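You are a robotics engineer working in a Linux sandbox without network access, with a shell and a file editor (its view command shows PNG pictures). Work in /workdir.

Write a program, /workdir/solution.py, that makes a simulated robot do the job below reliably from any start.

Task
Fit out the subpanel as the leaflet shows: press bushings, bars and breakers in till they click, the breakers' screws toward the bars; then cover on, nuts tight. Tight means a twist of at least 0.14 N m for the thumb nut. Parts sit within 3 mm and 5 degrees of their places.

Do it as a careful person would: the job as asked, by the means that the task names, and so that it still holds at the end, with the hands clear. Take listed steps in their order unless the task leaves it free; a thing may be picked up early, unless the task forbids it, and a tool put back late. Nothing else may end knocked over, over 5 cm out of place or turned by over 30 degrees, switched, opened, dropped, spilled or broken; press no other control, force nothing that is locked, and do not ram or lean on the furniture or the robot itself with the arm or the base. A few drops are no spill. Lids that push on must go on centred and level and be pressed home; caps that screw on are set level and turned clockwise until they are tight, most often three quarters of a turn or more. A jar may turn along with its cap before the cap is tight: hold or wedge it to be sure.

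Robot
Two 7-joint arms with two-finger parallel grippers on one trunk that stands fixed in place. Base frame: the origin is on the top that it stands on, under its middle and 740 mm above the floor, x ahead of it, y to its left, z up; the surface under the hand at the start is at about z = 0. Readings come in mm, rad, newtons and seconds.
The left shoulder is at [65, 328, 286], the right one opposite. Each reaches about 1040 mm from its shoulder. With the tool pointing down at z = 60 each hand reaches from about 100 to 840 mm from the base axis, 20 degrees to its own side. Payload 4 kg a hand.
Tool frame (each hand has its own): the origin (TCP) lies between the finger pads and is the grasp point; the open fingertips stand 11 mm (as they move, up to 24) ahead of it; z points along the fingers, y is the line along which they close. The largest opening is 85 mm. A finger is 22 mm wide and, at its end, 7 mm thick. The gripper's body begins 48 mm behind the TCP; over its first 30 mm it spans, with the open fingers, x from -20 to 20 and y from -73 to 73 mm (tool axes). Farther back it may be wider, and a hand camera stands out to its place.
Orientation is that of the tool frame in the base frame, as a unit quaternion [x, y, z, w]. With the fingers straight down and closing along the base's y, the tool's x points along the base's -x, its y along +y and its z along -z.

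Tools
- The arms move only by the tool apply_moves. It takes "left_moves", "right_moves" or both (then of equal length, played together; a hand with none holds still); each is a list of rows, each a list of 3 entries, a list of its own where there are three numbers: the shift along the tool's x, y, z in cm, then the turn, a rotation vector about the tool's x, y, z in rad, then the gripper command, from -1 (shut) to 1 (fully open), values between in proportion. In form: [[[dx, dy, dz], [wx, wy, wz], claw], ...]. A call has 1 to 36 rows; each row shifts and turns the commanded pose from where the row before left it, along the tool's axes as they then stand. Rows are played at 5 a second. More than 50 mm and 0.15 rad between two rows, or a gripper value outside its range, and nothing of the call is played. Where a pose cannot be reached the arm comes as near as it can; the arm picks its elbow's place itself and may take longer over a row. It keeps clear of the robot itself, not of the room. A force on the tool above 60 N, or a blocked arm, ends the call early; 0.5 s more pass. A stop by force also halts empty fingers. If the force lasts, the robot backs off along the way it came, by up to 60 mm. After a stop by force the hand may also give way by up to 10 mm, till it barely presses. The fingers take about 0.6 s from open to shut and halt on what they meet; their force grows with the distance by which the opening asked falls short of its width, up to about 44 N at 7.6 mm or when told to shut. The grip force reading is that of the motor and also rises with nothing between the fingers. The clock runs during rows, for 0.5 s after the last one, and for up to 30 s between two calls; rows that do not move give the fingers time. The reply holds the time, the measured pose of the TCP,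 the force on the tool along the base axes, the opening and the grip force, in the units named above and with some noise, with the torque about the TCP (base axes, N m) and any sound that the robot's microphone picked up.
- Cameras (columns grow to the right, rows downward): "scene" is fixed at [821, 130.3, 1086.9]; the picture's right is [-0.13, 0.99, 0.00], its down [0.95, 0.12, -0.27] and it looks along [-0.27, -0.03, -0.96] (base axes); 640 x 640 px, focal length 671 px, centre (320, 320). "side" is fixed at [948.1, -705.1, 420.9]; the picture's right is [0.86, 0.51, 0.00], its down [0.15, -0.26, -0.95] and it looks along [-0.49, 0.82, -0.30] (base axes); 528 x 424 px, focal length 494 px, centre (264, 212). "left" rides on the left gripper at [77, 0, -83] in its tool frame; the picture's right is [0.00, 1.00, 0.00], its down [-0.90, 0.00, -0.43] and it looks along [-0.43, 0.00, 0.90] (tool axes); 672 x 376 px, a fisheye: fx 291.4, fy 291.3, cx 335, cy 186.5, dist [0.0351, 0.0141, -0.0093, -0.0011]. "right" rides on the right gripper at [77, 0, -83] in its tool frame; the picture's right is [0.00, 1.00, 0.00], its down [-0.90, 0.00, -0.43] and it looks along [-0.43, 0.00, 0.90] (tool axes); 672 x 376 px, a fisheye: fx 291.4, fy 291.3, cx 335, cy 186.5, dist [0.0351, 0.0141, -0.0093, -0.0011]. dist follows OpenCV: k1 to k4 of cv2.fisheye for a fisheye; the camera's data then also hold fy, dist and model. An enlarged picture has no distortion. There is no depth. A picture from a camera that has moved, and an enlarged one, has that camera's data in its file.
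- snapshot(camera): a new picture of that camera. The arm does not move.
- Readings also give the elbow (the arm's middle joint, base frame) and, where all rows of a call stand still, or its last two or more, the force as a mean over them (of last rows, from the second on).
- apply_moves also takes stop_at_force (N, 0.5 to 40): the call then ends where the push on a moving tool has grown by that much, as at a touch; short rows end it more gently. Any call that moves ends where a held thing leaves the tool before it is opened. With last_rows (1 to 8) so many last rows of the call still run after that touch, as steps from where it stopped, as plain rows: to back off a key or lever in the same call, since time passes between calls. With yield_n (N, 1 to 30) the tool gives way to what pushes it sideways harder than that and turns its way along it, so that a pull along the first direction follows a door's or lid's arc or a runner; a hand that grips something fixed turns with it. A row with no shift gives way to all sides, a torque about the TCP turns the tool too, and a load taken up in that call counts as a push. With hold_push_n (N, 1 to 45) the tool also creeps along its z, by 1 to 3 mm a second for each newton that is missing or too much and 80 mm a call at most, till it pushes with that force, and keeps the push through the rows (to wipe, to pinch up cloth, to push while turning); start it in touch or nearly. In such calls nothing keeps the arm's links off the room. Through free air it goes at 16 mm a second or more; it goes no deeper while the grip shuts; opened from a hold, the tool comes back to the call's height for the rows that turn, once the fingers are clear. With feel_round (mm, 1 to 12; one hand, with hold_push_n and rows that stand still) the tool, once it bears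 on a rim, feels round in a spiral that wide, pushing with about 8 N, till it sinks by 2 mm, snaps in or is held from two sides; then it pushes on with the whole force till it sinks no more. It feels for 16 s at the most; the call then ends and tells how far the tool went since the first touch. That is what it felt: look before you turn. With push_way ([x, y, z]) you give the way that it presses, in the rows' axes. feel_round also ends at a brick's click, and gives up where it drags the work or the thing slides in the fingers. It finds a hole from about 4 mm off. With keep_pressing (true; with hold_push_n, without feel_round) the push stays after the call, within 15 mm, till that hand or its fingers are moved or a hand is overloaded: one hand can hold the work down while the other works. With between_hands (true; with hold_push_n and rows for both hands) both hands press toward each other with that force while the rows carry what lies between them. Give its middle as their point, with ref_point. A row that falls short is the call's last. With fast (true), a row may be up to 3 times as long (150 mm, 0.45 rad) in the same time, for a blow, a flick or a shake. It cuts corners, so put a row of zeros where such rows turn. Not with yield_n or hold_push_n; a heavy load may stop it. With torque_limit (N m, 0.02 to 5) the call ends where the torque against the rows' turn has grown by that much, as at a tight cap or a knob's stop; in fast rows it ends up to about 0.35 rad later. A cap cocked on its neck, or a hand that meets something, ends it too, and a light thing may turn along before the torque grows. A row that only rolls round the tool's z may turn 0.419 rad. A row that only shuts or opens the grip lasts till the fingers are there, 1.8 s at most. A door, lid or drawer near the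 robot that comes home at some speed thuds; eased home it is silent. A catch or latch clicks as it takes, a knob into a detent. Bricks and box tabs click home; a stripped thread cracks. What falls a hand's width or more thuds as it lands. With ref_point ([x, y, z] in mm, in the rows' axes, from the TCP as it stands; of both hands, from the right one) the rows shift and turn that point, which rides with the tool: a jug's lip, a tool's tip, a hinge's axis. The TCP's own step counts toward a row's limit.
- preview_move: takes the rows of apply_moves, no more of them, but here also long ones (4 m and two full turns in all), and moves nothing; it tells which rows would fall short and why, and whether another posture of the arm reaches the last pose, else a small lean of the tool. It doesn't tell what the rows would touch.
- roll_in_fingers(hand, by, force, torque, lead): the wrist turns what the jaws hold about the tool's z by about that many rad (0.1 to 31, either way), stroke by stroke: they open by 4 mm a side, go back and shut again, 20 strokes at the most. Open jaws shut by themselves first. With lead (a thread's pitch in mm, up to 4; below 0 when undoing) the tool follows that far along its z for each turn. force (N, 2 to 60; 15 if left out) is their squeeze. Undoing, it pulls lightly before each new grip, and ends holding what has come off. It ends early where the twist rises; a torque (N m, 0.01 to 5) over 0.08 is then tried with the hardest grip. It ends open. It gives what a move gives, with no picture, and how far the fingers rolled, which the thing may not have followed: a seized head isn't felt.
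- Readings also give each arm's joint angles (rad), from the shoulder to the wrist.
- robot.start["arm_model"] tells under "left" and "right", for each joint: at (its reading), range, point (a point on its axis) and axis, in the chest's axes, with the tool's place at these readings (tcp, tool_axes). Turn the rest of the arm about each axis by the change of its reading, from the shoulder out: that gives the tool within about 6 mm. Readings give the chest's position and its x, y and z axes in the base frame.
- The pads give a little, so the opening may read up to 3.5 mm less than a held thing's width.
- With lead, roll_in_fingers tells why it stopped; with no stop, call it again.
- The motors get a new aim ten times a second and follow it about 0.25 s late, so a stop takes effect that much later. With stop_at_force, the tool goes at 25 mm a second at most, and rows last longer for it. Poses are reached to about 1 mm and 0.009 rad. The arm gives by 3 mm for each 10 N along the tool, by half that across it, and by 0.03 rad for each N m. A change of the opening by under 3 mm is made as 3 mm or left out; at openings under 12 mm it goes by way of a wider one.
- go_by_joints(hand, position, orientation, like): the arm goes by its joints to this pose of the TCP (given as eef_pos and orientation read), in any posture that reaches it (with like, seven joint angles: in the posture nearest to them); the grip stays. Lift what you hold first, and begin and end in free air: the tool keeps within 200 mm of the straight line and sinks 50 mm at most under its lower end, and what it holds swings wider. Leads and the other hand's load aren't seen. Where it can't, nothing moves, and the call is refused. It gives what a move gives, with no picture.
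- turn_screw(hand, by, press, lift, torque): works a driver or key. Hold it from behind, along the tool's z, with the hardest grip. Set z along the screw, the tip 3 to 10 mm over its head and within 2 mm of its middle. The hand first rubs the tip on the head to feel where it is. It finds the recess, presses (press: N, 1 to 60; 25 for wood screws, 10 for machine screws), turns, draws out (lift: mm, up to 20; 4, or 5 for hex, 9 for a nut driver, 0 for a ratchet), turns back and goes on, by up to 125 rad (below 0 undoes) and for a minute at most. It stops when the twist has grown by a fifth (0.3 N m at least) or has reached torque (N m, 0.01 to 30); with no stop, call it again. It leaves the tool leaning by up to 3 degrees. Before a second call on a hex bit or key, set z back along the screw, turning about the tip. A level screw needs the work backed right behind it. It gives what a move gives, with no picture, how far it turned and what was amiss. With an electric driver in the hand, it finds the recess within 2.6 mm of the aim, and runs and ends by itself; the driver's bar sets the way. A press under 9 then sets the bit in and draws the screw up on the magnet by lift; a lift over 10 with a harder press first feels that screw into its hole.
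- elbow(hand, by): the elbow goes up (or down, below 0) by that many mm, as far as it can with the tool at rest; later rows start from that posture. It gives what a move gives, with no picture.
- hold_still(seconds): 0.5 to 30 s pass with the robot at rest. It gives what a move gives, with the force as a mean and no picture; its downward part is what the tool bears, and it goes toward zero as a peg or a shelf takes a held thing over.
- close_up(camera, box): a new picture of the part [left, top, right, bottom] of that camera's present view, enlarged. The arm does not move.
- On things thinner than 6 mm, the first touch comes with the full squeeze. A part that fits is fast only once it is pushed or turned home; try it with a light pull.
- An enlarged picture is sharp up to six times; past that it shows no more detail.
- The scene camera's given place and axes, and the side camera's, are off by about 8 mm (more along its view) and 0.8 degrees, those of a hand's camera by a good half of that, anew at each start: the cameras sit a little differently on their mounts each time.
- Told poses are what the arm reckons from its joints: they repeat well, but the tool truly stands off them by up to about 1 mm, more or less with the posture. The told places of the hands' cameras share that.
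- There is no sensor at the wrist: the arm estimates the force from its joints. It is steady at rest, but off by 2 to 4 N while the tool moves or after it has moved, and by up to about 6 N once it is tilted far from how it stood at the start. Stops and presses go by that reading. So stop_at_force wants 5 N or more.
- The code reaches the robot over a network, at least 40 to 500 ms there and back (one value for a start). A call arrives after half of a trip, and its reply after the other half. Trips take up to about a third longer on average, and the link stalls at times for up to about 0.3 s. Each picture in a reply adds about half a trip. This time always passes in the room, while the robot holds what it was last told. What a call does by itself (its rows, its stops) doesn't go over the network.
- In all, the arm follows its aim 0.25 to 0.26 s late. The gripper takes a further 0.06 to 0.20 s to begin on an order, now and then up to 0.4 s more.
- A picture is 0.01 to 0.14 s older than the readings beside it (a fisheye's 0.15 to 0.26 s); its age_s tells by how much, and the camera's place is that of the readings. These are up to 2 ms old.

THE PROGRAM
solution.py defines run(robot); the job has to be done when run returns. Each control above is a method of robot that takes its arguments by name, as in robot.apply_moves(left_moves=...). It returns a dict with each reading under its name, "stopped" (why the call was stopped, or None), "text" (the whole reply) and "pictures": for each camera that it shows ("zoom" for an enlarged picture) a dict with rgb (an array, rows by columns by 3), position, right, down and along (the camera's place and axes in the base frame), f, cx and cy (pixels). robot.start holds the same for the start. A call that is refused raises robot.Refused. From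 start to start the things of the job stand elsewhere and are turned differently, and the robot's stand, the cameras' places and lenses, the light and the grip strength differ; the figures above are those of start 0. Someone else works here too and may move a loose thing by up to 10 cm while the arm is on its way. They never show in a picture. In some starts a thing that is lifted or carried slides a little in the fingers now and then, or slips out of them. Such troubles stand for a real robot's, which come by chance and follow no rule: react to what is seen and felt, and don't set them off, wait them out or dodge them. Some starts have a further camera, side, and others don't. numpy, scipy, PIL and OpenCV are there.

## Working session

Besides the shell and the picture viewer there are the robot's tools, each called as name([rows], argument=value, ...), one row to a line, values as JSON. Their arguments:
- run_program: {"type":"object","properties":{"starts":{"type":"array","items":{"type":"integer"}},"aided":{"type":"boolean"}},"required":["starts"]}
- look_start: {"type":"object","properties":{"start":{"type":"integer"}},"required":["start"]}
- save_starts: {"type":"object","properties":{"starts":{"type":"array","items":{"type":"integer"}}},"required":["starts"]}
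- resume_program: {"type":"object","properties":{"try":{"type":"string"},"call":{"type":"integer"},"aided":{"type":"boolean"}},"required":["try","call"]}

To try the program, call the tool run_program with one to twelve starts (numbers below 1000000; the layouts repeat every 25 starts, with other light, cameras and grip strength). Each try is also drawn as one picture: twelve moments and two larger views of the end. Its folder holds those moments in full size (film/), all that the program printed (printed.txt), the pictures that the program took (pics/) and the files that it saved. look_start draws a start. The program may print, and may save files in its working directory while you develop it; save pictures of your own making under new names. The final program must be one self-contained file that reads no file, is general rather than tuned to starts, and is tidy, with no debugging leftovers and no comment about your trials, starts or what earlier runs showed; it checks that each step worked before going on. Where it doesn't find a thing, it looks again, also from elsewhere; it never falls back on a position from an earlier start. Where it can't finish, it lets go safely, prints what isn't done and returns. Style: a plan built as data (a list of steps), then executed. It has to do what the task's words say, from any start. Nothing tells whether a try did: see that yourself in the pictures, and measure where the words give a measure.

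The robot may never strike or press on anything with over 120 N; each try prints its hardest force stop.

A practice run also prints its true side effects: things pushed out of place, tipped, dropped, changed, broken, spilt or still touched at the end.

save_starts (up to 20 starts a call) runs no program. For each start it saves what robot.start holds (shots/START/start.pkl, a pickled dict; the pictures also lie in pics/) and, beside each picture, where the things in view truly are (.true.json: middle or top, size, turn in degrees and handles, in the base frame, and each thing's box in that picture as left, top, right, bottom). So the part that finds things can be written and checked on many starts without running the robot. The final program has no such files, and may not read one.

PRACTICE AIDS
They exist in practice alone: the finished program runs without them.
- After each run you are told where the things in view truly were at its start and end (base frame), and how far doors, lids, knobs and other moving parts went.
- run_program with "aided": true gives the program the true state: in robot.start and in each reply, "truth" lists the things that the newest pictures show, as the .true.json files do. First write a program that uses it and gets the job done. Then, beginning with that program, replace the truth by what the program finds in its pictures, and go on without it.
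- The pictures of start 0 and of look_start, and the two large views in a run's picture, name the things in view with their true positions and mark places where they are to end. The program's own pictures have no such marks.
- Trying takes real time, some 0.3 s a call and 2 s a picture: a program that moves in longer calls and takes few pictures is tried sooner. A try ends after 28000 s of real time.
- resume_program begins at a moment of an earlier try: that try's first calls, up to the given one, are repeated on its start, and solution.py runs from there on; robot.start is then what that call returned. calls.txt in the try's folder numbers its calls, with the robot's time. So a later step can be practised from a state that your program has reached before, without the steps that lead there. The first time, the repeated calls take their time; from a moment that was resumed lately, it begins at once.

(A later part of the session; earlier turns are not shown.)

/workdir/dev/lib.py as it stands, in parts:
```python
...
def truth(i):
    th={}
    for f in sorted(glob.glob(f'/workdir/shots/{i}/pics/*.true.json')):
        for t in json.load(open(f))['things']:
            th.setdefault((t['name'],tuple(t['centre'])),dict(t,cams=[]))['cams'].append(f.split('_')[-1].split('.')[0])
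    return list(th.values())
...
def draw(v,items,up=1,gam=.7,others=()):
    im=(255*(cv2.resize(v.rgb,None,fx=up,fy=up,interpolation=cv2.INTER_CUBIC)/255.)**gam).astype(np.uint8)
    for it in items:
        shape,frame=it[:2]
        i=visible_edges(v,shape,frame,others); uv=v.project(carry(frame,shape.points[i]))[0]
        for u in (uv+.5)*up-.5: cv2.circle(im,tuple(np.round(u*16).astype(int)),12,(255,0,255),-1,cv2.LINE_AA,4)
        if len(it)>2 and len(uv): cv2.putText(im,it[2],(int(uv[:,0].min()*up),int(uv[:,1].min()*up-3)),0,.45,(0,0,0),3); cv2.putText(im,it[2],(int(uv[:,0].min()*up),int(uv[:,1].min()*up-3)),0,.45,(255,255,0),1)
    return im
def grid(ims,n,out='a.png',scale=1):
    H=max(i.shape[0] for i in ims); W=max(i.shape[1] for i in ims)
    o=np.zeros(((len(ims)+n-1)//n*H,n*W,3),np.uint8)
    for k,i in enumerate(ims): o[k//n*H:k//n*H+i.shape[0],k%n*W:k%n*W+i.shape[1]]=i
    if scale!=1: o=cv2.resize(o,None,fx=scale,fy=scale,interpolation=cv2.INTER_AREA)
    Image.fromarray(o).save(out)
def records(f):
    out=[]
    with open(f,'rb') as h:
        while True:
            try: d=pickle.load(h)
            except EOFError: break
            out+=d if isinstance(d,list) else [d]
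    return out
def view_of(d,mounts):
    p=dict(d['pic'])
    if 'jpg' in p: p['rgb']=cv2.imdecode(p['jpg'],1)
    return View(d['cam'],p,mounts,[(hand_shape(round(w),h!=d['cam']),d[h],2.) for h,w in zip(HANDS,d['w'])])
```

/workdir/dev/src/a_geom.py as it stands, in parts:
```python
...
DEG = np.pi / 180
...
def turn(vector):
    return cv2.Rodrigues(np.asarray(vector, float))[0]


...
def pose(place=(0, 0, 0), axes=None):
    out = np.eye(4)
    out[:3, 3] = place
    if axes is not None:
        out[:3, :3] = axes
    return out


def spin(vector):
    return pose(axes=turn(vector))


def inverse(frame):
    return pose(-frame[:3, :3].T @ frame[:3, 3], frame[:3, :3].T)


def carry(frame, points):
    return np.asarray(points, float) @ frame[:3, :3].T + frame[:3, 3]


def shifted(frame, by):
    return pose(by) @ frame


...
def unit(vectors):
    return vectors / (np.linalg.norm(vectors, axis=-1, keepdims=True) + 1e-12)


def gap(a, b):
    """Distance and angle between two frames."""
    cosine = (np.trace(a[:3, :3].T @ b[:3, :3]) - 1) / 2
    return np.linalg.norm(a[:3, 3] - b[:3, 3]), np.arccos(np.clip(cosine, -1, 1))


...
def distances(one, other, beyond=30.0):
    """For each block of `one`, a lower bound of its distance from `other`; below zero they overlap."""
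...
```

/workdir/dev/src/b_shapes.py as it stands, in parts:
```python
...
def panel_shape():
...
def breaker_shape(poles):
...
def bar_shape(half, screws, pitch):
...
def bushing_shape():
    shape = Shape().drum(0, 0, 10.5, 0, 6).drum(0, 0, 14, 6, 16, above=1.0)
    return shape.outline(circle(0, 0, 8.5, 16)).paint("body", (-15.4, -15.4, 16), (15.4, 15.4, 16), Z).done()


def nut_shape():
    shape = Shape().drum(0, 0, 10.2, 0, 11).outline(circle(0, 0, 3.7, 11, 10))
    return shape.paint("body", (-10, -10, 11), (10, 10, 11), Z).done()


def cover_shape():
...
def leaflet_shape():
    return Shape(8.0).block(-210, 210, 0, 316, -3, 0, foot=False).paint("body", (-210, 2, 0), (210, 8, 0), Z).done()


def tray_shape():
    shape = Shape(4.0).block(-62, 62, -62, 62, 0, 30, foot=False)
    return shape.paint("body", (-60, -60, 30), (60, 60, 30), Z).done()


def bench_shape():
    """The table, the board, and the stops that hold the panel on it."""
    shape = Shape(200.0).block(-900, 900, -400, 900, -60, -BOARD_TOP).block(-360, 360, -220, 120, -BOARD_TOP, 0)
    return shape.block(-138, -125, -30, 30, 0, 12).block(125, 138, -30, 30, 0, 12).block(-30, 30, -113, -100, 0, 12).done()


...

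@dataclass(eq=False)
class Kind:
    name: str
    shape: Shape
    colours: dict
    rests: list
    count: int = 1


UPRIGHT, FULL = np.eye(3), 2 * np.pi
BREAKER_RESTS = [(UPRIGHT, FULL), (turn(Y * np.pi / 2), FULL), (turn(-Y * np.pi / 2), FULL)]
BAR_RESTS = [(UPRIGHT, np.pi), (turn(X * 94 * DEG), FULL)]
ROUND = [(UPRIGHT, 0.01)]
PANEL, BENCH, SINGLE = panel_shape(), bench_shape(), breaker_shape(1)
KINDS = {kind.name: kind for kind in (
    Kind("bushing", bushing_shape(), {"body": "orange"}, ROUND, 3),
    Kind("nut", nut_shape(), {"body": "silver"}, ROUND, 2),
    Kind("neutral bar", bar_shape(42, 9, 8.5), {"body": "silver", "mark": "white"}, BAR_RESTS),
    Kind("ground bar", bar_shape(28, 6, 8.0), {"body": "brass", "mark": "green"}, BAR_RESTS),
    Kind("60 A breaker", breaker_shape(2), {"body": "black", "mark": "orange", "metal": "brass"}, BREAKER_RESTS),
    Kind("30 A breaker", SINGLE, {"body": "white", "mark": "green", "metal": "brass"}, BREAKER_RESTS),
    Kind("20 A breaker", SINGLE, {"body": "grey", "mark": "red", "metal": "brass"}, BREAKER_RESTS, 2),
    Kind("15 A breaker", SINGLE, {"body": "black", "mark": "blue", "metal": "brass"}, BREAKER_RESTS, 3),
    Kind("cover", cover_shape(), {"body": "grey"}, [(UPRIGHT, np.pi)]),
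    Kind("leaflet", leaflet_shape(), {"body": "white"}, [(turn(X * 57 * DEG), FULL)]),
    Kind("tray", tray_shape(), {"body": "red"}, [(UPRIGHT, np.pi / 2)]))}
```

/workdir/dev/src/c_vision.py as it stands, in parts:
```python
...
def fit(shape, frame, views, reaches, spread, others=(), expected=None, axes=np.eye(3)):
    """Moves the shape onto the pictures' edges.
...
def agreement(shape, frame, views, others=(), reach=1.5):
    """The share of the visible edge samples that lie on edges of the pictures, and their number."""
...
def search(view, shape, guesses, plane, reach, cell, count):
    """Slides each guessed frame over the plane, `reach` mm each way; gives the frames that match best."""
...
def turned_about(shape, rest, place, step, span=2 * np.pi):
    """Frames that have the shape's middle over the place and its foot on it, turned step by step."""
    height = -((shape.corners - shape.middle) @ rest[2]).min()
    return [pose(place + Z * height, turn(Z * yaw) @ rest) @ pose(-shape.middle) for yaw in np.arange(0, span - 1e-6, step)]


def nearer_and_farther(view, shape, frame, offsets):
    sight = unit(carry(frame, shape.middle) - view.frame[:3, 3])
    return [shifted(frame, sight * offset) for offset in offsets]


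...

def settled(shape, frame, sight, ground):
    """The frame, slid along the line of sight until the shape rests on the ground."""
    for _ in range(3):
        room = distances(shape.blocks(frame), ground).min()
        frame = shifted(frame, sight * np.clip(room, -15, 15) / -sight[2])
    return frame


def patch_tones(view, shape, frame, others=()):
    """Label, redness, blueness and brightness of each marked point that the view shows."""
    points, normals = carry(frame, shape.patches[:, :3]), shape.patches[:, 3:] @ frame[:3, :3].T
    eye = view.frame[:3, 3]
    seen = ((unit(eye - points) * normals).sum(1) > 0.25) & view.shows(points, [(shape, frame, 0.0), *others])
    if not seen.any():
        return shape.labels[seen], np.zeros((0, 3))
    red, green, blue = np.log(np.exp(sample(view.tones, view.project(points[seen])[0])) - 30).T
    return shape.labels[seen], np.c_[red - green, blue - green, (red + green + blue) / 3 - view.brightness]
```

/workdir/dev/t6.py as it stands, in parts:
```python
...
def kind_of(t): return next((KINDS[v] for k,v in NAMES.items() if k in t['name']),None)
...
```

View /workdir/dev/a.png

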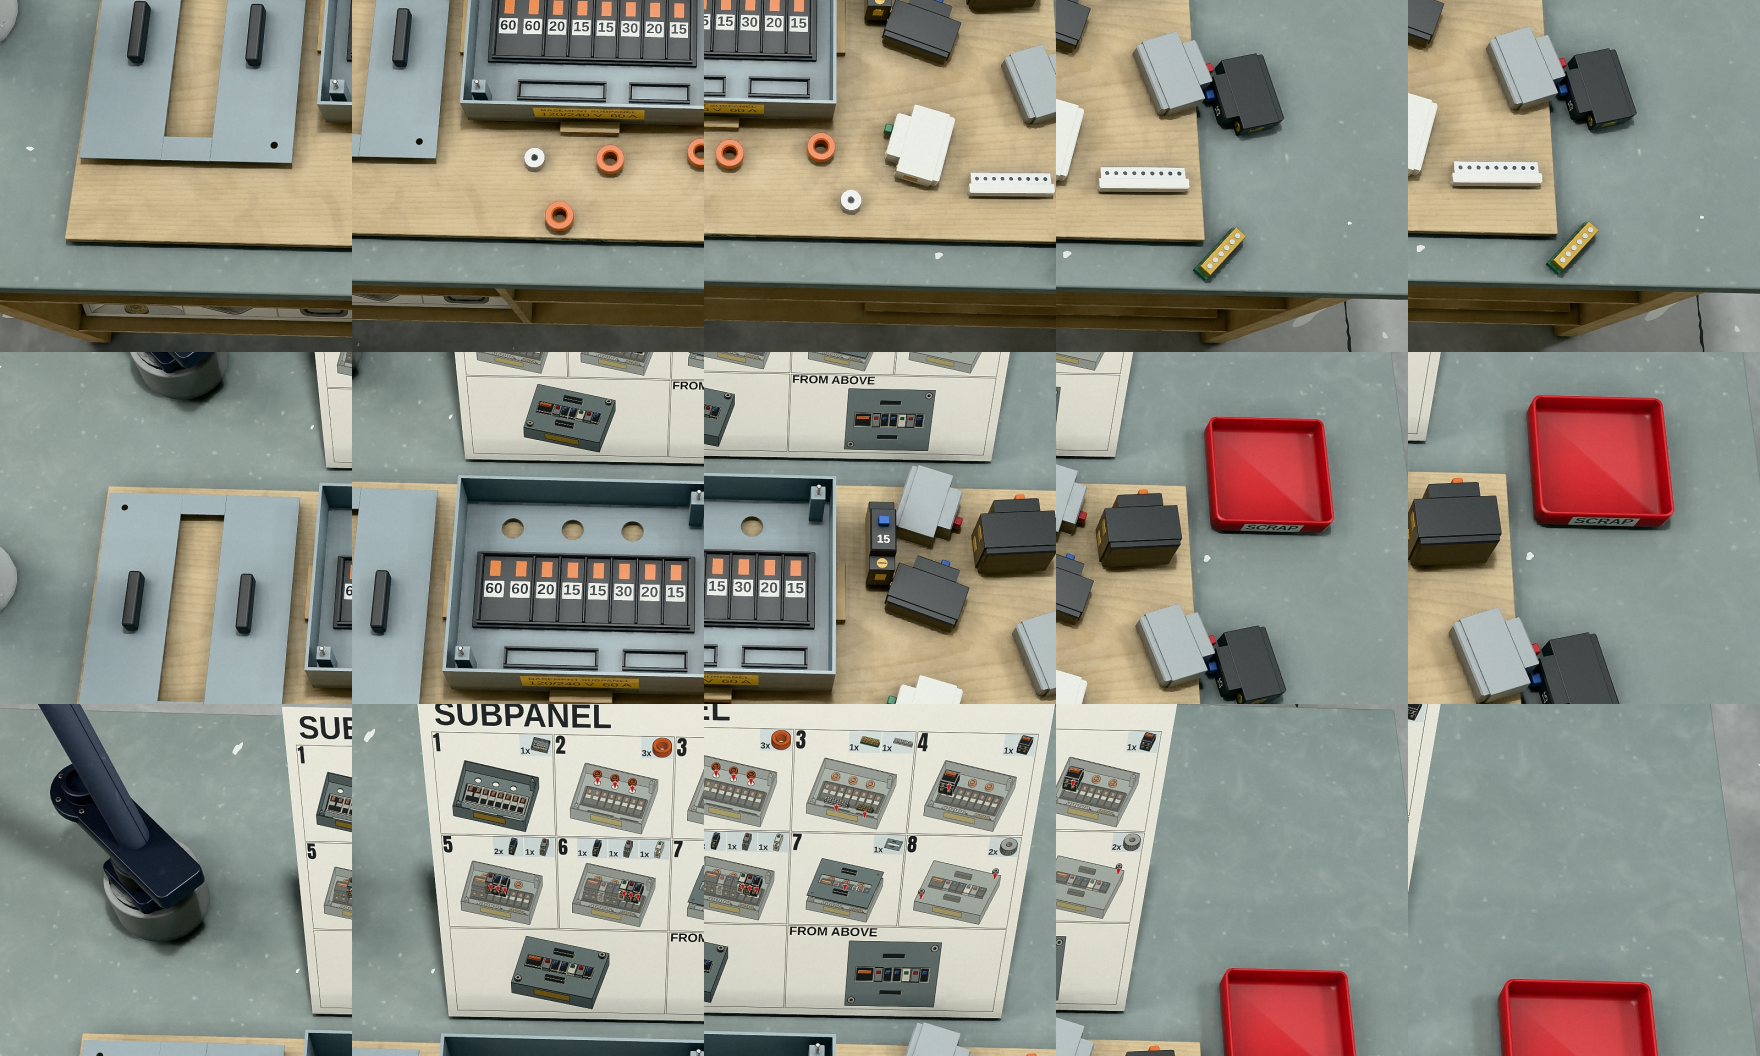

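```bash
cd /workdir/dev
python - <<'E'
import re
s=open('src/c_vision.py').read()
a=s.index('def settled'); b=s.index('def patch_tones')
s=s[:a]+s[b:]
open('src/c_vision.py','w').write(s)
s=open('src/b_shapes.py').read()
a=s.index('@dataclass(eq=False)\nclass Kind')
s=s[:a]+'''@dataclass(eq=False)
class Kind:
    """A sort of thing: its looks, and the ways it comes to rest, each with the turn after which it repeats."""
    name: str
    shape: Shape
    colours: dict
    rests: list
    count: int = 1
    leans: bool = False


UPRIGHT, FULL = np.eye(3), 2 * np.pi
BREAKER_RESTS = [(UPRIGHT, FULL), (turn(Y * np.pi / 2), FULL), (turn(-Y * np.pi / 2), FULL)]
BAR_RESTS = [(UPRIGHT, np.pi), (turn(X * 94 * DEG), FULL)]
ROUND = [(UPRIGHT, 0.01)]
PANEL, BENCH, SINGLE = panel_shape(), bench_shape(), breaker_shape(1)
KINDS = {kind.name: kind for kind in (
    Kind("bushing", bushing_shape(), {"body": "coral"}, ROUND, 3),
    Kind("nut", nut_shape(), {"body": "silver"}, ROUND, 2),
    Kind("neutral bar", bar_shape(42, 9, 8.5), {"body": "silver", "mark": "white"}, BAR_RESTS, 1, True),
    Kind("ground bar", bar_shape(28, 6, 8.0), {"body": "brass", "mark": "green"}, BAR_RESTS, 1, True),
    Kind("60 A breaker", breaker_shape(2), {"body": "black", "mark": "orange", "metal": "brass"}, BREAKER_RESTS, 1, True),
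    Kind("30 A breaker", SINGLE, {"body": "white", "mark": "green", "metal": "brass"}, BREAKER_RESTS, 1, True),
    Kind("20 A breaker", SINGLE, {"body": "grey", "mark": "red", "metal": "brass"}, BREAKER_RESTS, 2, True),
    Kind("15 A breaker", SINGLE, {"body": "black", "mark": "blue", "metal": "brass"}, BREAKER_RESTS, 3, True),
    Kind("cover", cover_shape(), {"body": "grey"}, [(UPRIGHT, np.pi)]),
    Kind("leaflet", leaflet_shape(), {"body": "white"}, [(turn(X * 57 * DEG), FULL)]),
    Kind("tray", tray_shape(), {"body": "red"}, [(UPRIGHT, np.pi / 2)]))}
'''
open('src/b_shapes.py','w').write(s)
E
cat > src/f_finding.py <<'E'
# ---------------------------------------------------------------- finding parts

HUES = {"red": (0, 0.45), "coral": (-27, 0.3), "orange": (-45, 0.45), "brass": (-70, 0.3),
        "green": (-155, 0.3), "blue": (138, 0.35)}
SHADES = {"black": (-3, -0.55), "grey": (-0.6, 0.15), "white": (-0.1, 2), "silver": (-0.7, 2)}
LEANS = [turn(18 * DEG * (np.cos(way) * X + np.sin(way) * Y)) for way in np.arange(8) * np.pi / 4]


@dataclass(eq=False)
class Part:
    kind: Kind
    frame: np.ndarray
    score: float = 0.0

    @property
    def middle(self):
        return carry(self.frame, self.kind.shape.middle)

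    @property
    def blocks(self):
        return self.kind.shape.blocks(self.frame)

    @property
    def screen(self):
        return self.kind.shape, self.frame, 0.5

    def overlaps(self, other):
        return distances(self.blocks, other.blocks).min() < -5


def likeness(colour, tones):
    """How well each tone matches the colour, from 0 to 1."""
    chroma = np.hypot(tones[:, 0], tones[:, 1])
    if colour in HUES:
        hue, least = HUES[colour]
        off = np.angle((tones[:, 0] + 1j * tones[:, 1]) * np.exp(-1j * hue * DEG))
        return np.exp(-(off / (32 * DEG)) ** 4) / (1 + (0.75 * least / (chroma + 1e-6)) ** 6)
    low, high = SHADES[colour]
    off = np.maximum(0, np.maximum(low - tones[:, 2], tones[:, 2] - high))
    return np.exp(-(off / 0.35) ** 2) / (1 + (chroma / 0.28) ** 6)


def judged(kinds, frame, view, others):
    """A part of each of the kinds, which share one shape, scored by its edges and its colours."""
    shape = kinds[0].shape
    edges = agreement(shape, frame, [view], others)[0]
    labels, tones = patch_tones(view, shape, frame, others)
    parts = []
    for kind in kinds:
        total, weight = 0.1, 0.2
        for label, colour in kind.colours.items():
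            found = np.sort(likeness(colour, tones[labels == label]))
            if len(found):
                share = min(1, len(found) / 3) * (0.4 if label == "metal" else 1)
                total, weight = total + share * found[len(found) // 4:].mean(), weight + share
        parts.append(Part(kind, frame, edges * (0.3 + 0.7 * total / weight)))
    return parts


def refined(kinds, rough, view, floor, others=(), reach=12):
    """Parts of these kinds that the view shows near a rough frame, the likeliest first."""
    kind, eye = kinds[0], view.frame[:3, 3]
    shape, middle = kind.shape, carry(rough, kind.shape.middle)
    close = np.linalg.norm(middle - eye) < 12 * shape.radius
    lean = 0.2 if kind.leans else 0.01

    def rested(frame):
        sight = unit(carry(frame, shape.middle) - eye)
        height = carry(frame, shape.corners)[:, 2].min() - floor(kind, carry(frame, shape.middle))
        return frame if close and abs(height) > 4 else shifted(frame, sight * height / -sight[2])

    yaws = (0,) if kind.rests is ROUND else np.array([-5, 0, 5]) / shape.radius
    guesses = [pose(middle) @ pose(axes=tilt @ turn(Z * yaw)) @ pose(-middle) @ rough
               for tilt in [UPRIGHT] + LEANS * kind.leans for yaw in yaws]
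    guesses = [frame for guess in guesses
               for frame in nearer_and_farther(view, shape, guess, (-15, 0, 15) if close else (0,))]
    parts = []
    for _, frame in search(view, shape, guesses, pose(middle), reach, 1.5, 1) + [(0, rough)]:
        frame = fit(shape, rested(frame), [view], (5, 4, 3, 3, 2), (10, 10, 10 if close else 2, lean, lean, 0.2), others)
        for twin in [np.eye(4)] + [spin(Z * np.pi)] * ("metal" in kind.colours):
            exact = fit(shape, rested(frame @ twin), [view], (2.5, 2, 1.5, 1.2), (5, 5, 1, lean, lean, 0.2), others)
            parts += judged(kinds, exact, view, others)
    return sorted(parts, key=lambda part: -part.score)


def sightings(kinds, areas, floor, others, count):
    """Likely parts of these kinds in the areas, each a view, a place on the board and a reach."""
    kind, peaks = kinds[0], []
    for view, place, reach in areas:
        guesses = [frame for rest, span in kind.rests
                   for frame in turned_about(kind.shape, rest, place, 6 / kind.shape.radius, span)]
        middle = carry(guesses[0], kind.shape.middle)
        for score, frame in search(view, kind.shape, guesses, pose(middle), reach, 2.0, count):
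            best = max(judged(kinds, frame, view, others), key=lambda part: part.score)
            peaks.append((score + best.score, frame, view))
    peaks.sort(key=lambda peak: -peak[0])
    return [part for _, frame, view in peaks[:count] for part in refined(kinds, frame, view, floor, others)]
E
cat > t10.py <<'E'
from lib import *
from t6 import kind_of
def floor_of(P):
    def floor(kind,p):
        x,y,_=carry(inverse(P),p)
        if kind.name=='cover': return 26.
        return 14. if abs(x)<360 and -220<y<120 else 0.
    return floor
def load(i):
    M,P=pickle.load(open(f'../runs/012_start{i}/cal.pkl','rb')); R=[d for d in records(f'../runs/012_start{i}/data.pkl') if d['name']=='tile']
    return P,[(view_of(d,M),carry(P,[*d['at'],0]),115) for d in R if d['at'][1]<200 and d['at'][0]<500]
if __name__=='__main__':
  for i in map(int,sys.argv[1:]):
    P,areas=load(i); floor=floor_of(P); t0=time.time(); c=[]; T=[]
    groups={}
    for k in KINDS.values():
        if k.name not in('leaflet',): groups.setdefault(k.shape,[]).append(k)
    for ks in groups.values():
        t1=time.time(); c+=sightings(ks,areas,floor,[(PANEL,P,.5)],4+4*sum(k.count for k in ks)); T.append(time.time()-t1)
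    got=[]
    for p in sorted(c,key=lambda p:-p.score):
        if sum(g.kind is p.kind for g in got)<p.kind.count and not any(p.overlaps(g) for g in got): got.append(p)
    print(i,np.array(T).round(1)); o=[]
    for t in truth(i):
        k=kind_of(t)
        if k is None or k.name=='leaflet': continue
        g=min([g for g in got if g.kind is k],key=lambda g:np.linalg.norm(g.middle-t['centre']),default=None)
        if g is None: o.append(k.name+' MISSING'); continue
        e=g.middle-t['centre']; tl=np.degrees(np.arccos(g.frame[2,2]))
        rival=max([p.score for p in c if p.kind is k and not any(np.linalg.norm(p.middle-h.middle)<20 for h in got if h.kind is k)],default=0)
        flip=max([p.score for p in c if np.linalg.norm(p.middle-g.middle)<20 and (p.kind is not k or 'break' in k.name and gap(p.frame,g.frame)[1]>1)],default=0)
        bad=np.linalg.norm(e)>4.5 or abs(tl-t['tilt'])>6
        o.append('%s %.2f/%.2f/%.2f'%(k.name[:3],g.score,rival,flip)+(' **%s t%d/%d'%(e.round(),tl,t['tilt']) if bad else ''))
    print('   ','; '.join(o),'tray',[round(g.score,2) for g in got if g.kind.name=='tray'])
    pickle.dump([(g.kind.name,g.frame,g.score) for g in got],open(f'../runs/012_start{i}/parts.pkl','wb'))
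E
export OMP_NUM_THREADS=1 OPENBLAS_NUM_THREADS=1; (python t10.py 0 1 2 > o1.txt 2>&1 &  python t10.py 4 5 12 > o2.txt 2>&1; wait); cat o1.txt o2.txt
```

```text
0 [0.6 0.4 1.2 0.9 2.5 4.8 2.2 0.7]
    cov 0.75/0.49/0.00; bus 0.66/0.31/0.00; bus 0.66/0.31/0.00; bus 0.65/0.31/0.00; neu 0.59/0.55/0.00; gro 0.86/0.51/0.00; 60  0.82/0.35/0.55; 20  0.66/0.59/0.48; 15  0.81/0.50/0.59; 15  0.81/0.50/0.63; 30  0.58/0.57/0.58 **[ -10. -190.  -13.] t107/0; 20  0.62/0.59/0.46; 15  0.72/0.50/0.54; nut 0.66/0.51/0.12; nut 0.69/0.51/0.16 tray [np.float64(0.65)]
1 [0.6 0.4 1.2 0.9 2.5 4.5 2.2 0.7]
    cov 0.72/0.46/0.00; bus 0.63/0.36/0.00; bus 0.62/0.36/0.00; bus 0.61/0.36/0.00; neu 0.60/0.58/0.00 **[ 1.  2. -0.] t7/0; gro 0.71/0.53/0.00; 60  0.77/0.36/0.54; 20  0.54/0.55/0.39; 15  0.72/0.52/0.55 **[ 39. -38.   1.] t1/0; 15  0.72/0.52/0.55 **[ 49. 128.   1.] t1/0; 30  0.56/0.53/0.42; 20  0.54/0.55/0.39 **[  15. -193.   24.] t0/104; 15  0.72/0.52/0.55; nut 0.80/0.46/0.00; nut 0.78/0.46/0.00 tray [np.float64(0.75)]
2 [0.7 0.4 1.3 1.  2.9 5.2 2.2 0.7]
    cov 0.76/0.35/0.00; bus 0.67/0.21/0.13; bus 0.65/0.21/0.12; bus 0.66/0.21/0.12; neu 0.57/0.50/0.45 **[-266.  -87.    6.] t16/94; gro 0.81/0.43/0.00; 60  0.79/0.61/0.35; 20  0.34/0.56/0.61 **[ -76. -320.   33.] t12/104; 15  0.73/0.37/0.53; 15  0.79/0.37/0.56; 30  0.56/0.45/0.40; 20  0.34/0.56/0.61 **[-206. -308.   33.] t12/115; 15  0.73/0.37/0.53 **[64. 80. -5.] t90/90; nut 0.66/0.47/0.11; nut 0.69/0.47/0.00 tray [np.float64(0.5)]
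4 [0.6 0.4 1.2 0.9 2.5 4.8 2.2 0.7]
    cov 0.75/0.46/0.00; bus 0.64/0.33/0.17; bus 0.56/0.33/0.16; bus 0.59/0.33/0.22; neu 0.61/0.50/0.51 **[-123. -320.    8.] t15/94; gro 0.71/0.48/0.00; 60  0.76/0.36/0.49; 20  0.61/0.54/0.47; 15  0.45/0.47/0.32 **[  87. -121.   11.] t80/73; 15  0.45/0.47/0.32 **[222.  -4.   9.] t80/100; 30  0.54/0.54/0.40; 20  0.62/0.54/0.38; 15  0.45/0.47/0.32 **[ 2. -3.  4.] t80/90; nut 0.65/0.32/0.13; nut 0.69/0.32/0.10 tray [np.float64(0.62)]
5 [0.7 0.4 1.3 1.  2.7 4.8 2.3 0.7]
    cov 0.75/0.40/0.00; bus 0.73/0.26/0.00; bus 0.70/0.26/0.14; bus 0.72/0.26/0.00; neu 0.64/0.60/0.00; gro 0.70/0.49/0.00; 60  0.74/0.48/0.56; 20  0.54/0.59/0.45; 15  0.62/0.54/0.41; 15  0.79/0.54/0.57; 30  0.53/0.52/0.36; 20  0.69/0.59/0.52; 15  0.80/0.54/0.59; nut 0.72/0.49/0.11; nut 0.74/0.49/0.10 tray [np.float64(0.59)]
12 [0.7 0.4 1.2 1.  2.7 5.1 2.2 0.7]
    cov 0.79/0.56/0.00; bus 0.57/0.20/0.00; bus 0.59/0.20/0.23; bus 0.59/0.20/0.00; neu 0.80/0.63/0.00 **[-1.  0.  3.] t109/94; gro 0.76/0.55/0.00; 60  0.75/0.45/0.55; 20  0.65/0.64/0.46; 15  0.62/0.50/0.42; 15  0.73/0.50/0.53; 30  0.64/0.49/0.64 **[ 141. -144.    8.] t108/90; 20  0.65/0.64/0.46 **[   9. -214.   25.] t0/83; 15  0.62/0.50/0.42 **[-63.  34.  -5.] t92/90; nut 0.68/0.42/0.12; nut 0.75/0.42/0.13 tray [np.float64(0.58)]
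```

```bash
cd /workdir/dev; cat > t11.py <<'E'
from t10 import *
ims=[]
for i in map(int,sys.argv[1:]):
    P,areas=load(i); G=[(KINDS[n].shape,f,'%s %.2f'%(n[:3],s)) for n,f,s in pickle.load(open(f'../runs/012_start{i}/parts.pkl','rb'))]
    for k in (5,2,6,3,7): ims.append(draw(areas[k][0],G))
grid(ims,5,scale=.6)
E
python t11.py 1 2 4
```

```text
(no output)
```

View /workdir/dev/a.png

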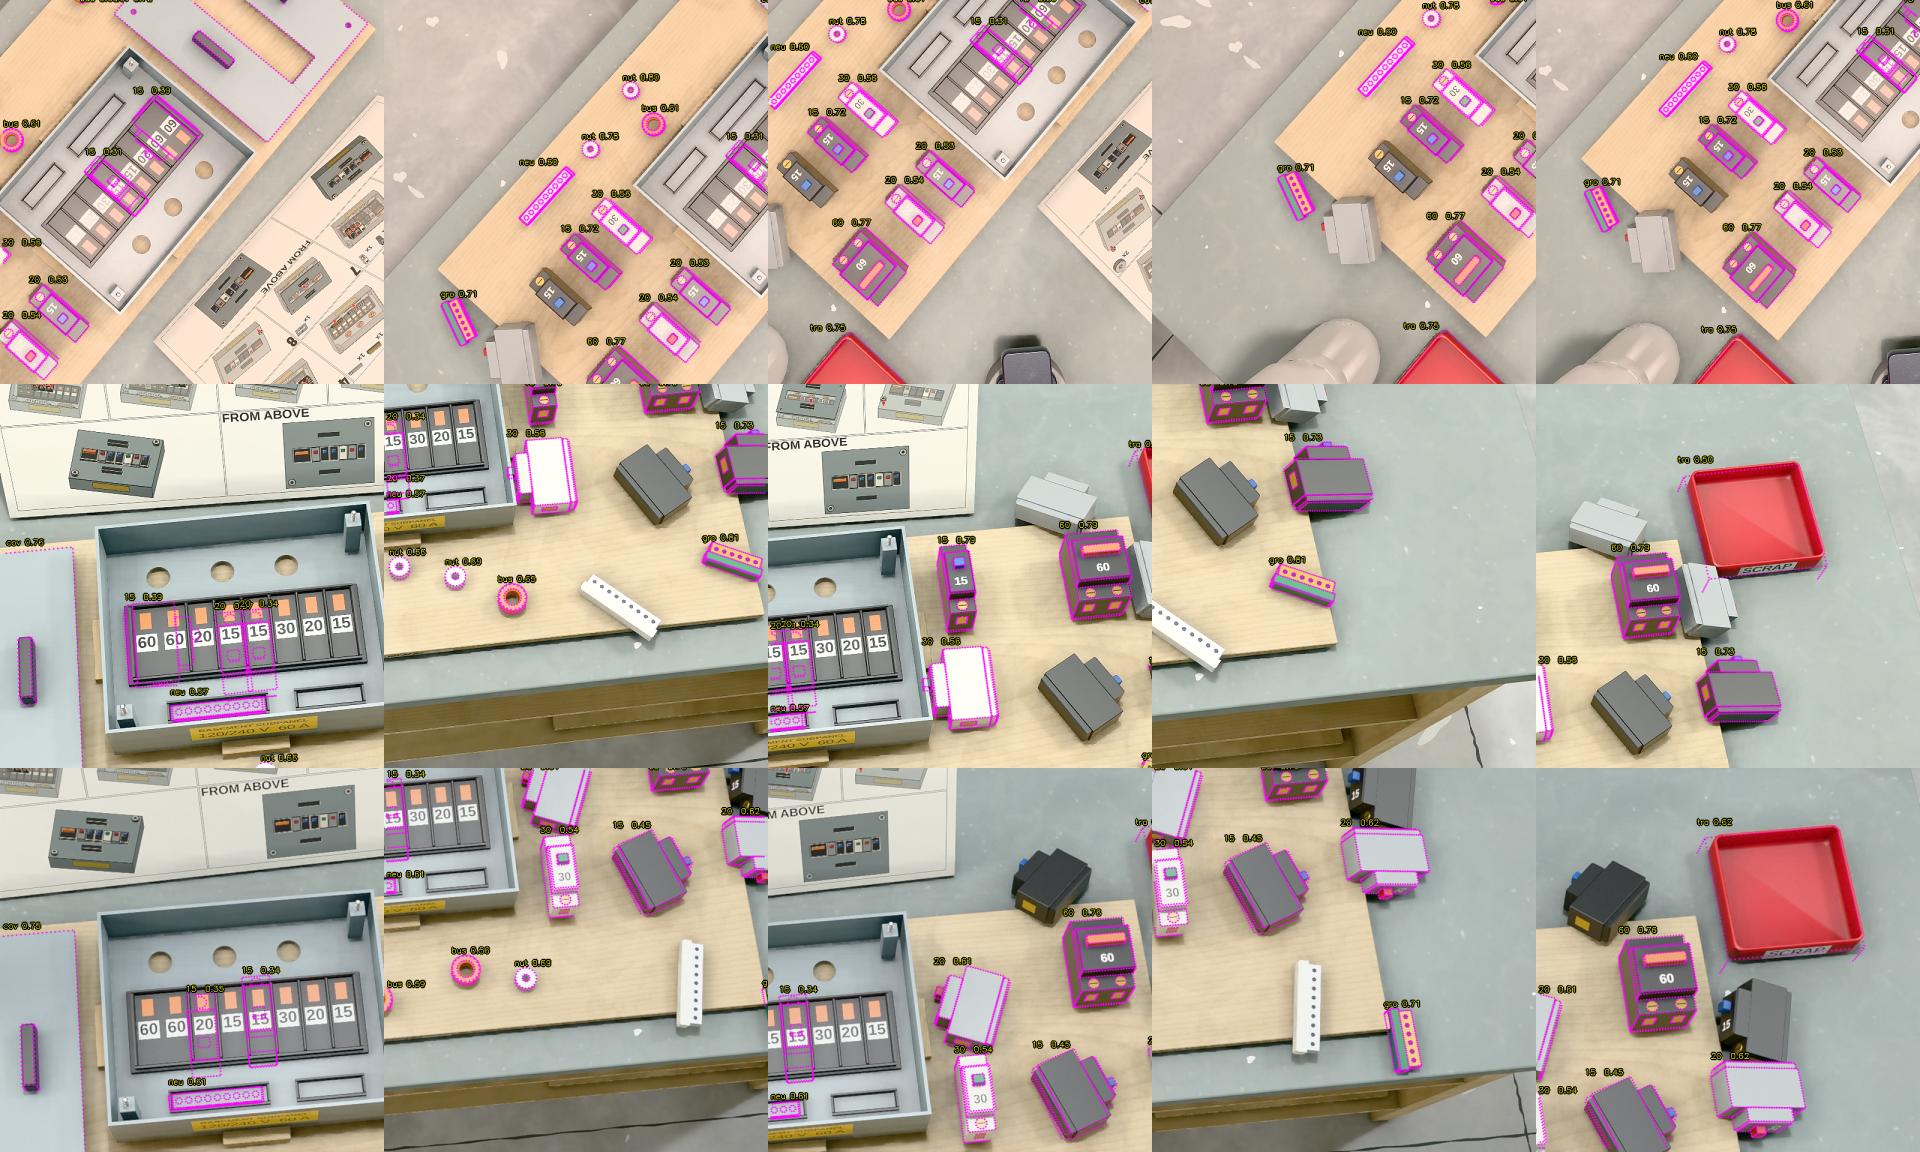

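```bash
cd /workdir/dev; cat > t12.py <<'E'
from t10 import *
stats={}; out={}
for i in (0,1,2,4,5,6,7,9,12,13,16,17):
    P,areas=load(i); floor=floor_of(P)
    for t in truth(i):
        k=kind_of(t)
        if k is None or k.name=='leaflet': continue
        c=np.array(t['centre']); v=min(areas,key=lambda a:np.abs(carry(inverse(P),c)-carry(inverse(P),a[1]))[:2].max())[0]
        ps=sightings([k],[(v,np.r_[c[:2],14],10)],floor,[(PANEL,P,.5)],4)
        ps.sort(key=lambda p:-p.score+.03*np.linalg.norm(p.middle-c)+.01*abs(np.degrees(np.arccos(p.frame[2,2]))-t['tilt'])); p=ps[0]
        e=np.linalg.norm(p.middle-c); dt=np.degrees(np.arccos(p.frame[2,2]))-t['tilt']
        out.setdefault(i,[]).append((k.name,p.frame,e,dt))
        if e>4.5 or abs(dt)>6: print(i,k.name,round(e),round(dt),t['tilt'],round(p.score,2),end=' | '); continue
        L,T=patch_tones(v,k.shape,p.frame)
        for l in set(L): stats.setdefault((k.name,l),[]).append(np.median(T[L==l],0))
        stats.setdefault((k.name,'edges'),[]).append([1,0,agreement(k.shape,p.frame,[v],[(PANEL,P,.5)])[0]])
print()
for k,x in sorted(stats.items()):
    x=np.array(x); y=np.c_[np.degrees(np.arctan2(x[:,1],x[:,0])),np.hypot(x[:,0],x[:,1]),x[:,2]]
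    q=np.percentile(y,[0,10,50,90,100],axis=0).T
    print(*k,len(x),*([q[2]] if k[1]=='edges' else [q[0].round(),q[1],q[2]]))
E
time python t12.py
```

```text
1 20 A breaker 1 -18 104 0.37 | 7 ground bar 5 0 99 0.85 | 7 20 A breaker 5 -3 98 0.6 | 9 ground bar 8 3 107 0.65 | 13 ground bar 5 9 59 0.64 | 16 neutral bar 1 -7 94 0.68 | 16 ground bar 2 10 94 0.81 | 16 15 A breaker 5 10 90 0.7 | 
15 A breaker body 35 [-178. -159.   63.  169.  179.] [0.01 0.03 0.06 0.18 0.34] [-1.71 -1.29 -0.56 -0.35 -0.17]
15 A breaker edges 35 [0.64 0.72 0.77 0.83 0.85]
15 A breaker mark 35 [105. 121. 130. 139. 148.] [0.3  0.44 0.62 0.81 1.15] [-1.2  -1.02 -0.81 -0.22 -0.03]
15 A breaker metal 23 [-83. -79. -75. -64. -55.] [0.16 0.24 0.8  1.37 1.65] [-1.39 -1.07 -0.35  0.17  0.21]
20 A breaker body 22 [-179. -163.  -35.  166.  177.] [0.02 0.03 0.05 0.1  0.33] [-0.75 -0.46  0.1   0.19  0.23]
20 A breaker edges 22 [0.52 0.58 0.66 0.71 0.73]
20 A breaker mark 20 [-18.  -7.   0.   6.   8.] [0.59 0.74 1.02 1.4  1.82] [-1.31 -1.28 -0.75 -0.4  -0.17]
20 A breaker metal 14 [-85. -84. -77. -71. -56.] [0.28 0.45 0.81 1.36 1.65] [-1.25 -1.19 -0.83  0.03  0.17]
30 A breaker body 12 [-179. -176. -119.  -52.  -46.] [0.01 0.01 0.03 0.05 0.12] [-0.19  0.23  0.29  0.31  0.32]
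30 A breaker edges 12 [0.53 0.54 0.58 0.65 0.66]
30 A breaker mark 12 [-163. -162. -154. -135.  160.] [0.12 0.18 0.44 0.5  0.55] [-0.85 -0.45 -0.36 -0.12 -0.07]
30 A breaker metal 12 [-75. -74. -73. -60. -59.] [0.13 0.16 0.52 0.84 1.08] [-1.04 -0.94 -0.11  0.22  0.23]
60 A breaker body 12 [-154. -130.   68.  168.  171.] [0.02 0.02 0.06 0.08 0.13] [-0.76 -0.71 -0.64 -0.46 -0.26]
60 A breaker edges 12 [0.74 0.78 0.8  0.84 0.85]
60 A breaker mark 12 [-53. -49. -43. -31. -29.] [0.46 0.59 0.82 0.87 0.99] [-0.71 -0.71 -0.61 -0.1   0.04]
60 A breaker metal 9 [-78. -77. -76. -69. -63.] [0.2  0.42 0.95 1.04 1.12] [-0.55 -0.54 -0.4   0.1   0.29]
bushing body 36 [-39. -36. -29. -26. -24.] [0.39 0.41 0.51 0.65 0.75] [-0.25 -0.21 -0.11 -0.04  0.02]
bushing edges 36 [0.55 0.6  0.68 0.74 0.79]
cover body 12 [-176. -104.  156.  171.  172.] [0.02 0.06 0.09 0.14 0.14] [0.02 0.02 0.04 0.06 0.07]
cover edges 12 [0.75 0.79 0.8  0.81 0.85]
ground bar body 8 [-84. -83. -79. -75. -74.] [0.49 0.51 0.68 0.92 1.16] [-0.82 -0.49 -0.15 -0.02  0.04]
ground bar edges 8 [0.73 0.74 0.75 0.9  0.91]
ground bar mark 7 [-162. -160. -155. -142. -137.] [0.61 0.62 0.66 1.03 1.24] [-0.86 -0.82 -0.41 -0.32 -0.29]
neutral bar body 11 [-152. -134.  -45.  170.  179.] [0.   0.01 0.02 0.06 0.11] [0.06 0.2  0.28 0.37 0.41]
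neutral bar edges 11 [0.48 0.49 0.65 0.68 0.7 ]
neutral bar mark 6 [-179. -176. -123.  -77.  -77.] [0.01 0.02 0.05 0.09 0.11] [0.06 0.06 0.26 0.31 0.32]
nut body 24 [-146. -112.  140.  177.  180.] [0.   0.   0.02 0.06 0.12] [0.2  0.23 0.29 0.32 0.34]
nut edges 24 [0.66 0.69 0.75 0.82 0.87]
real	1m1.511s
user	1m1.469s
sys	0m0.280s
```

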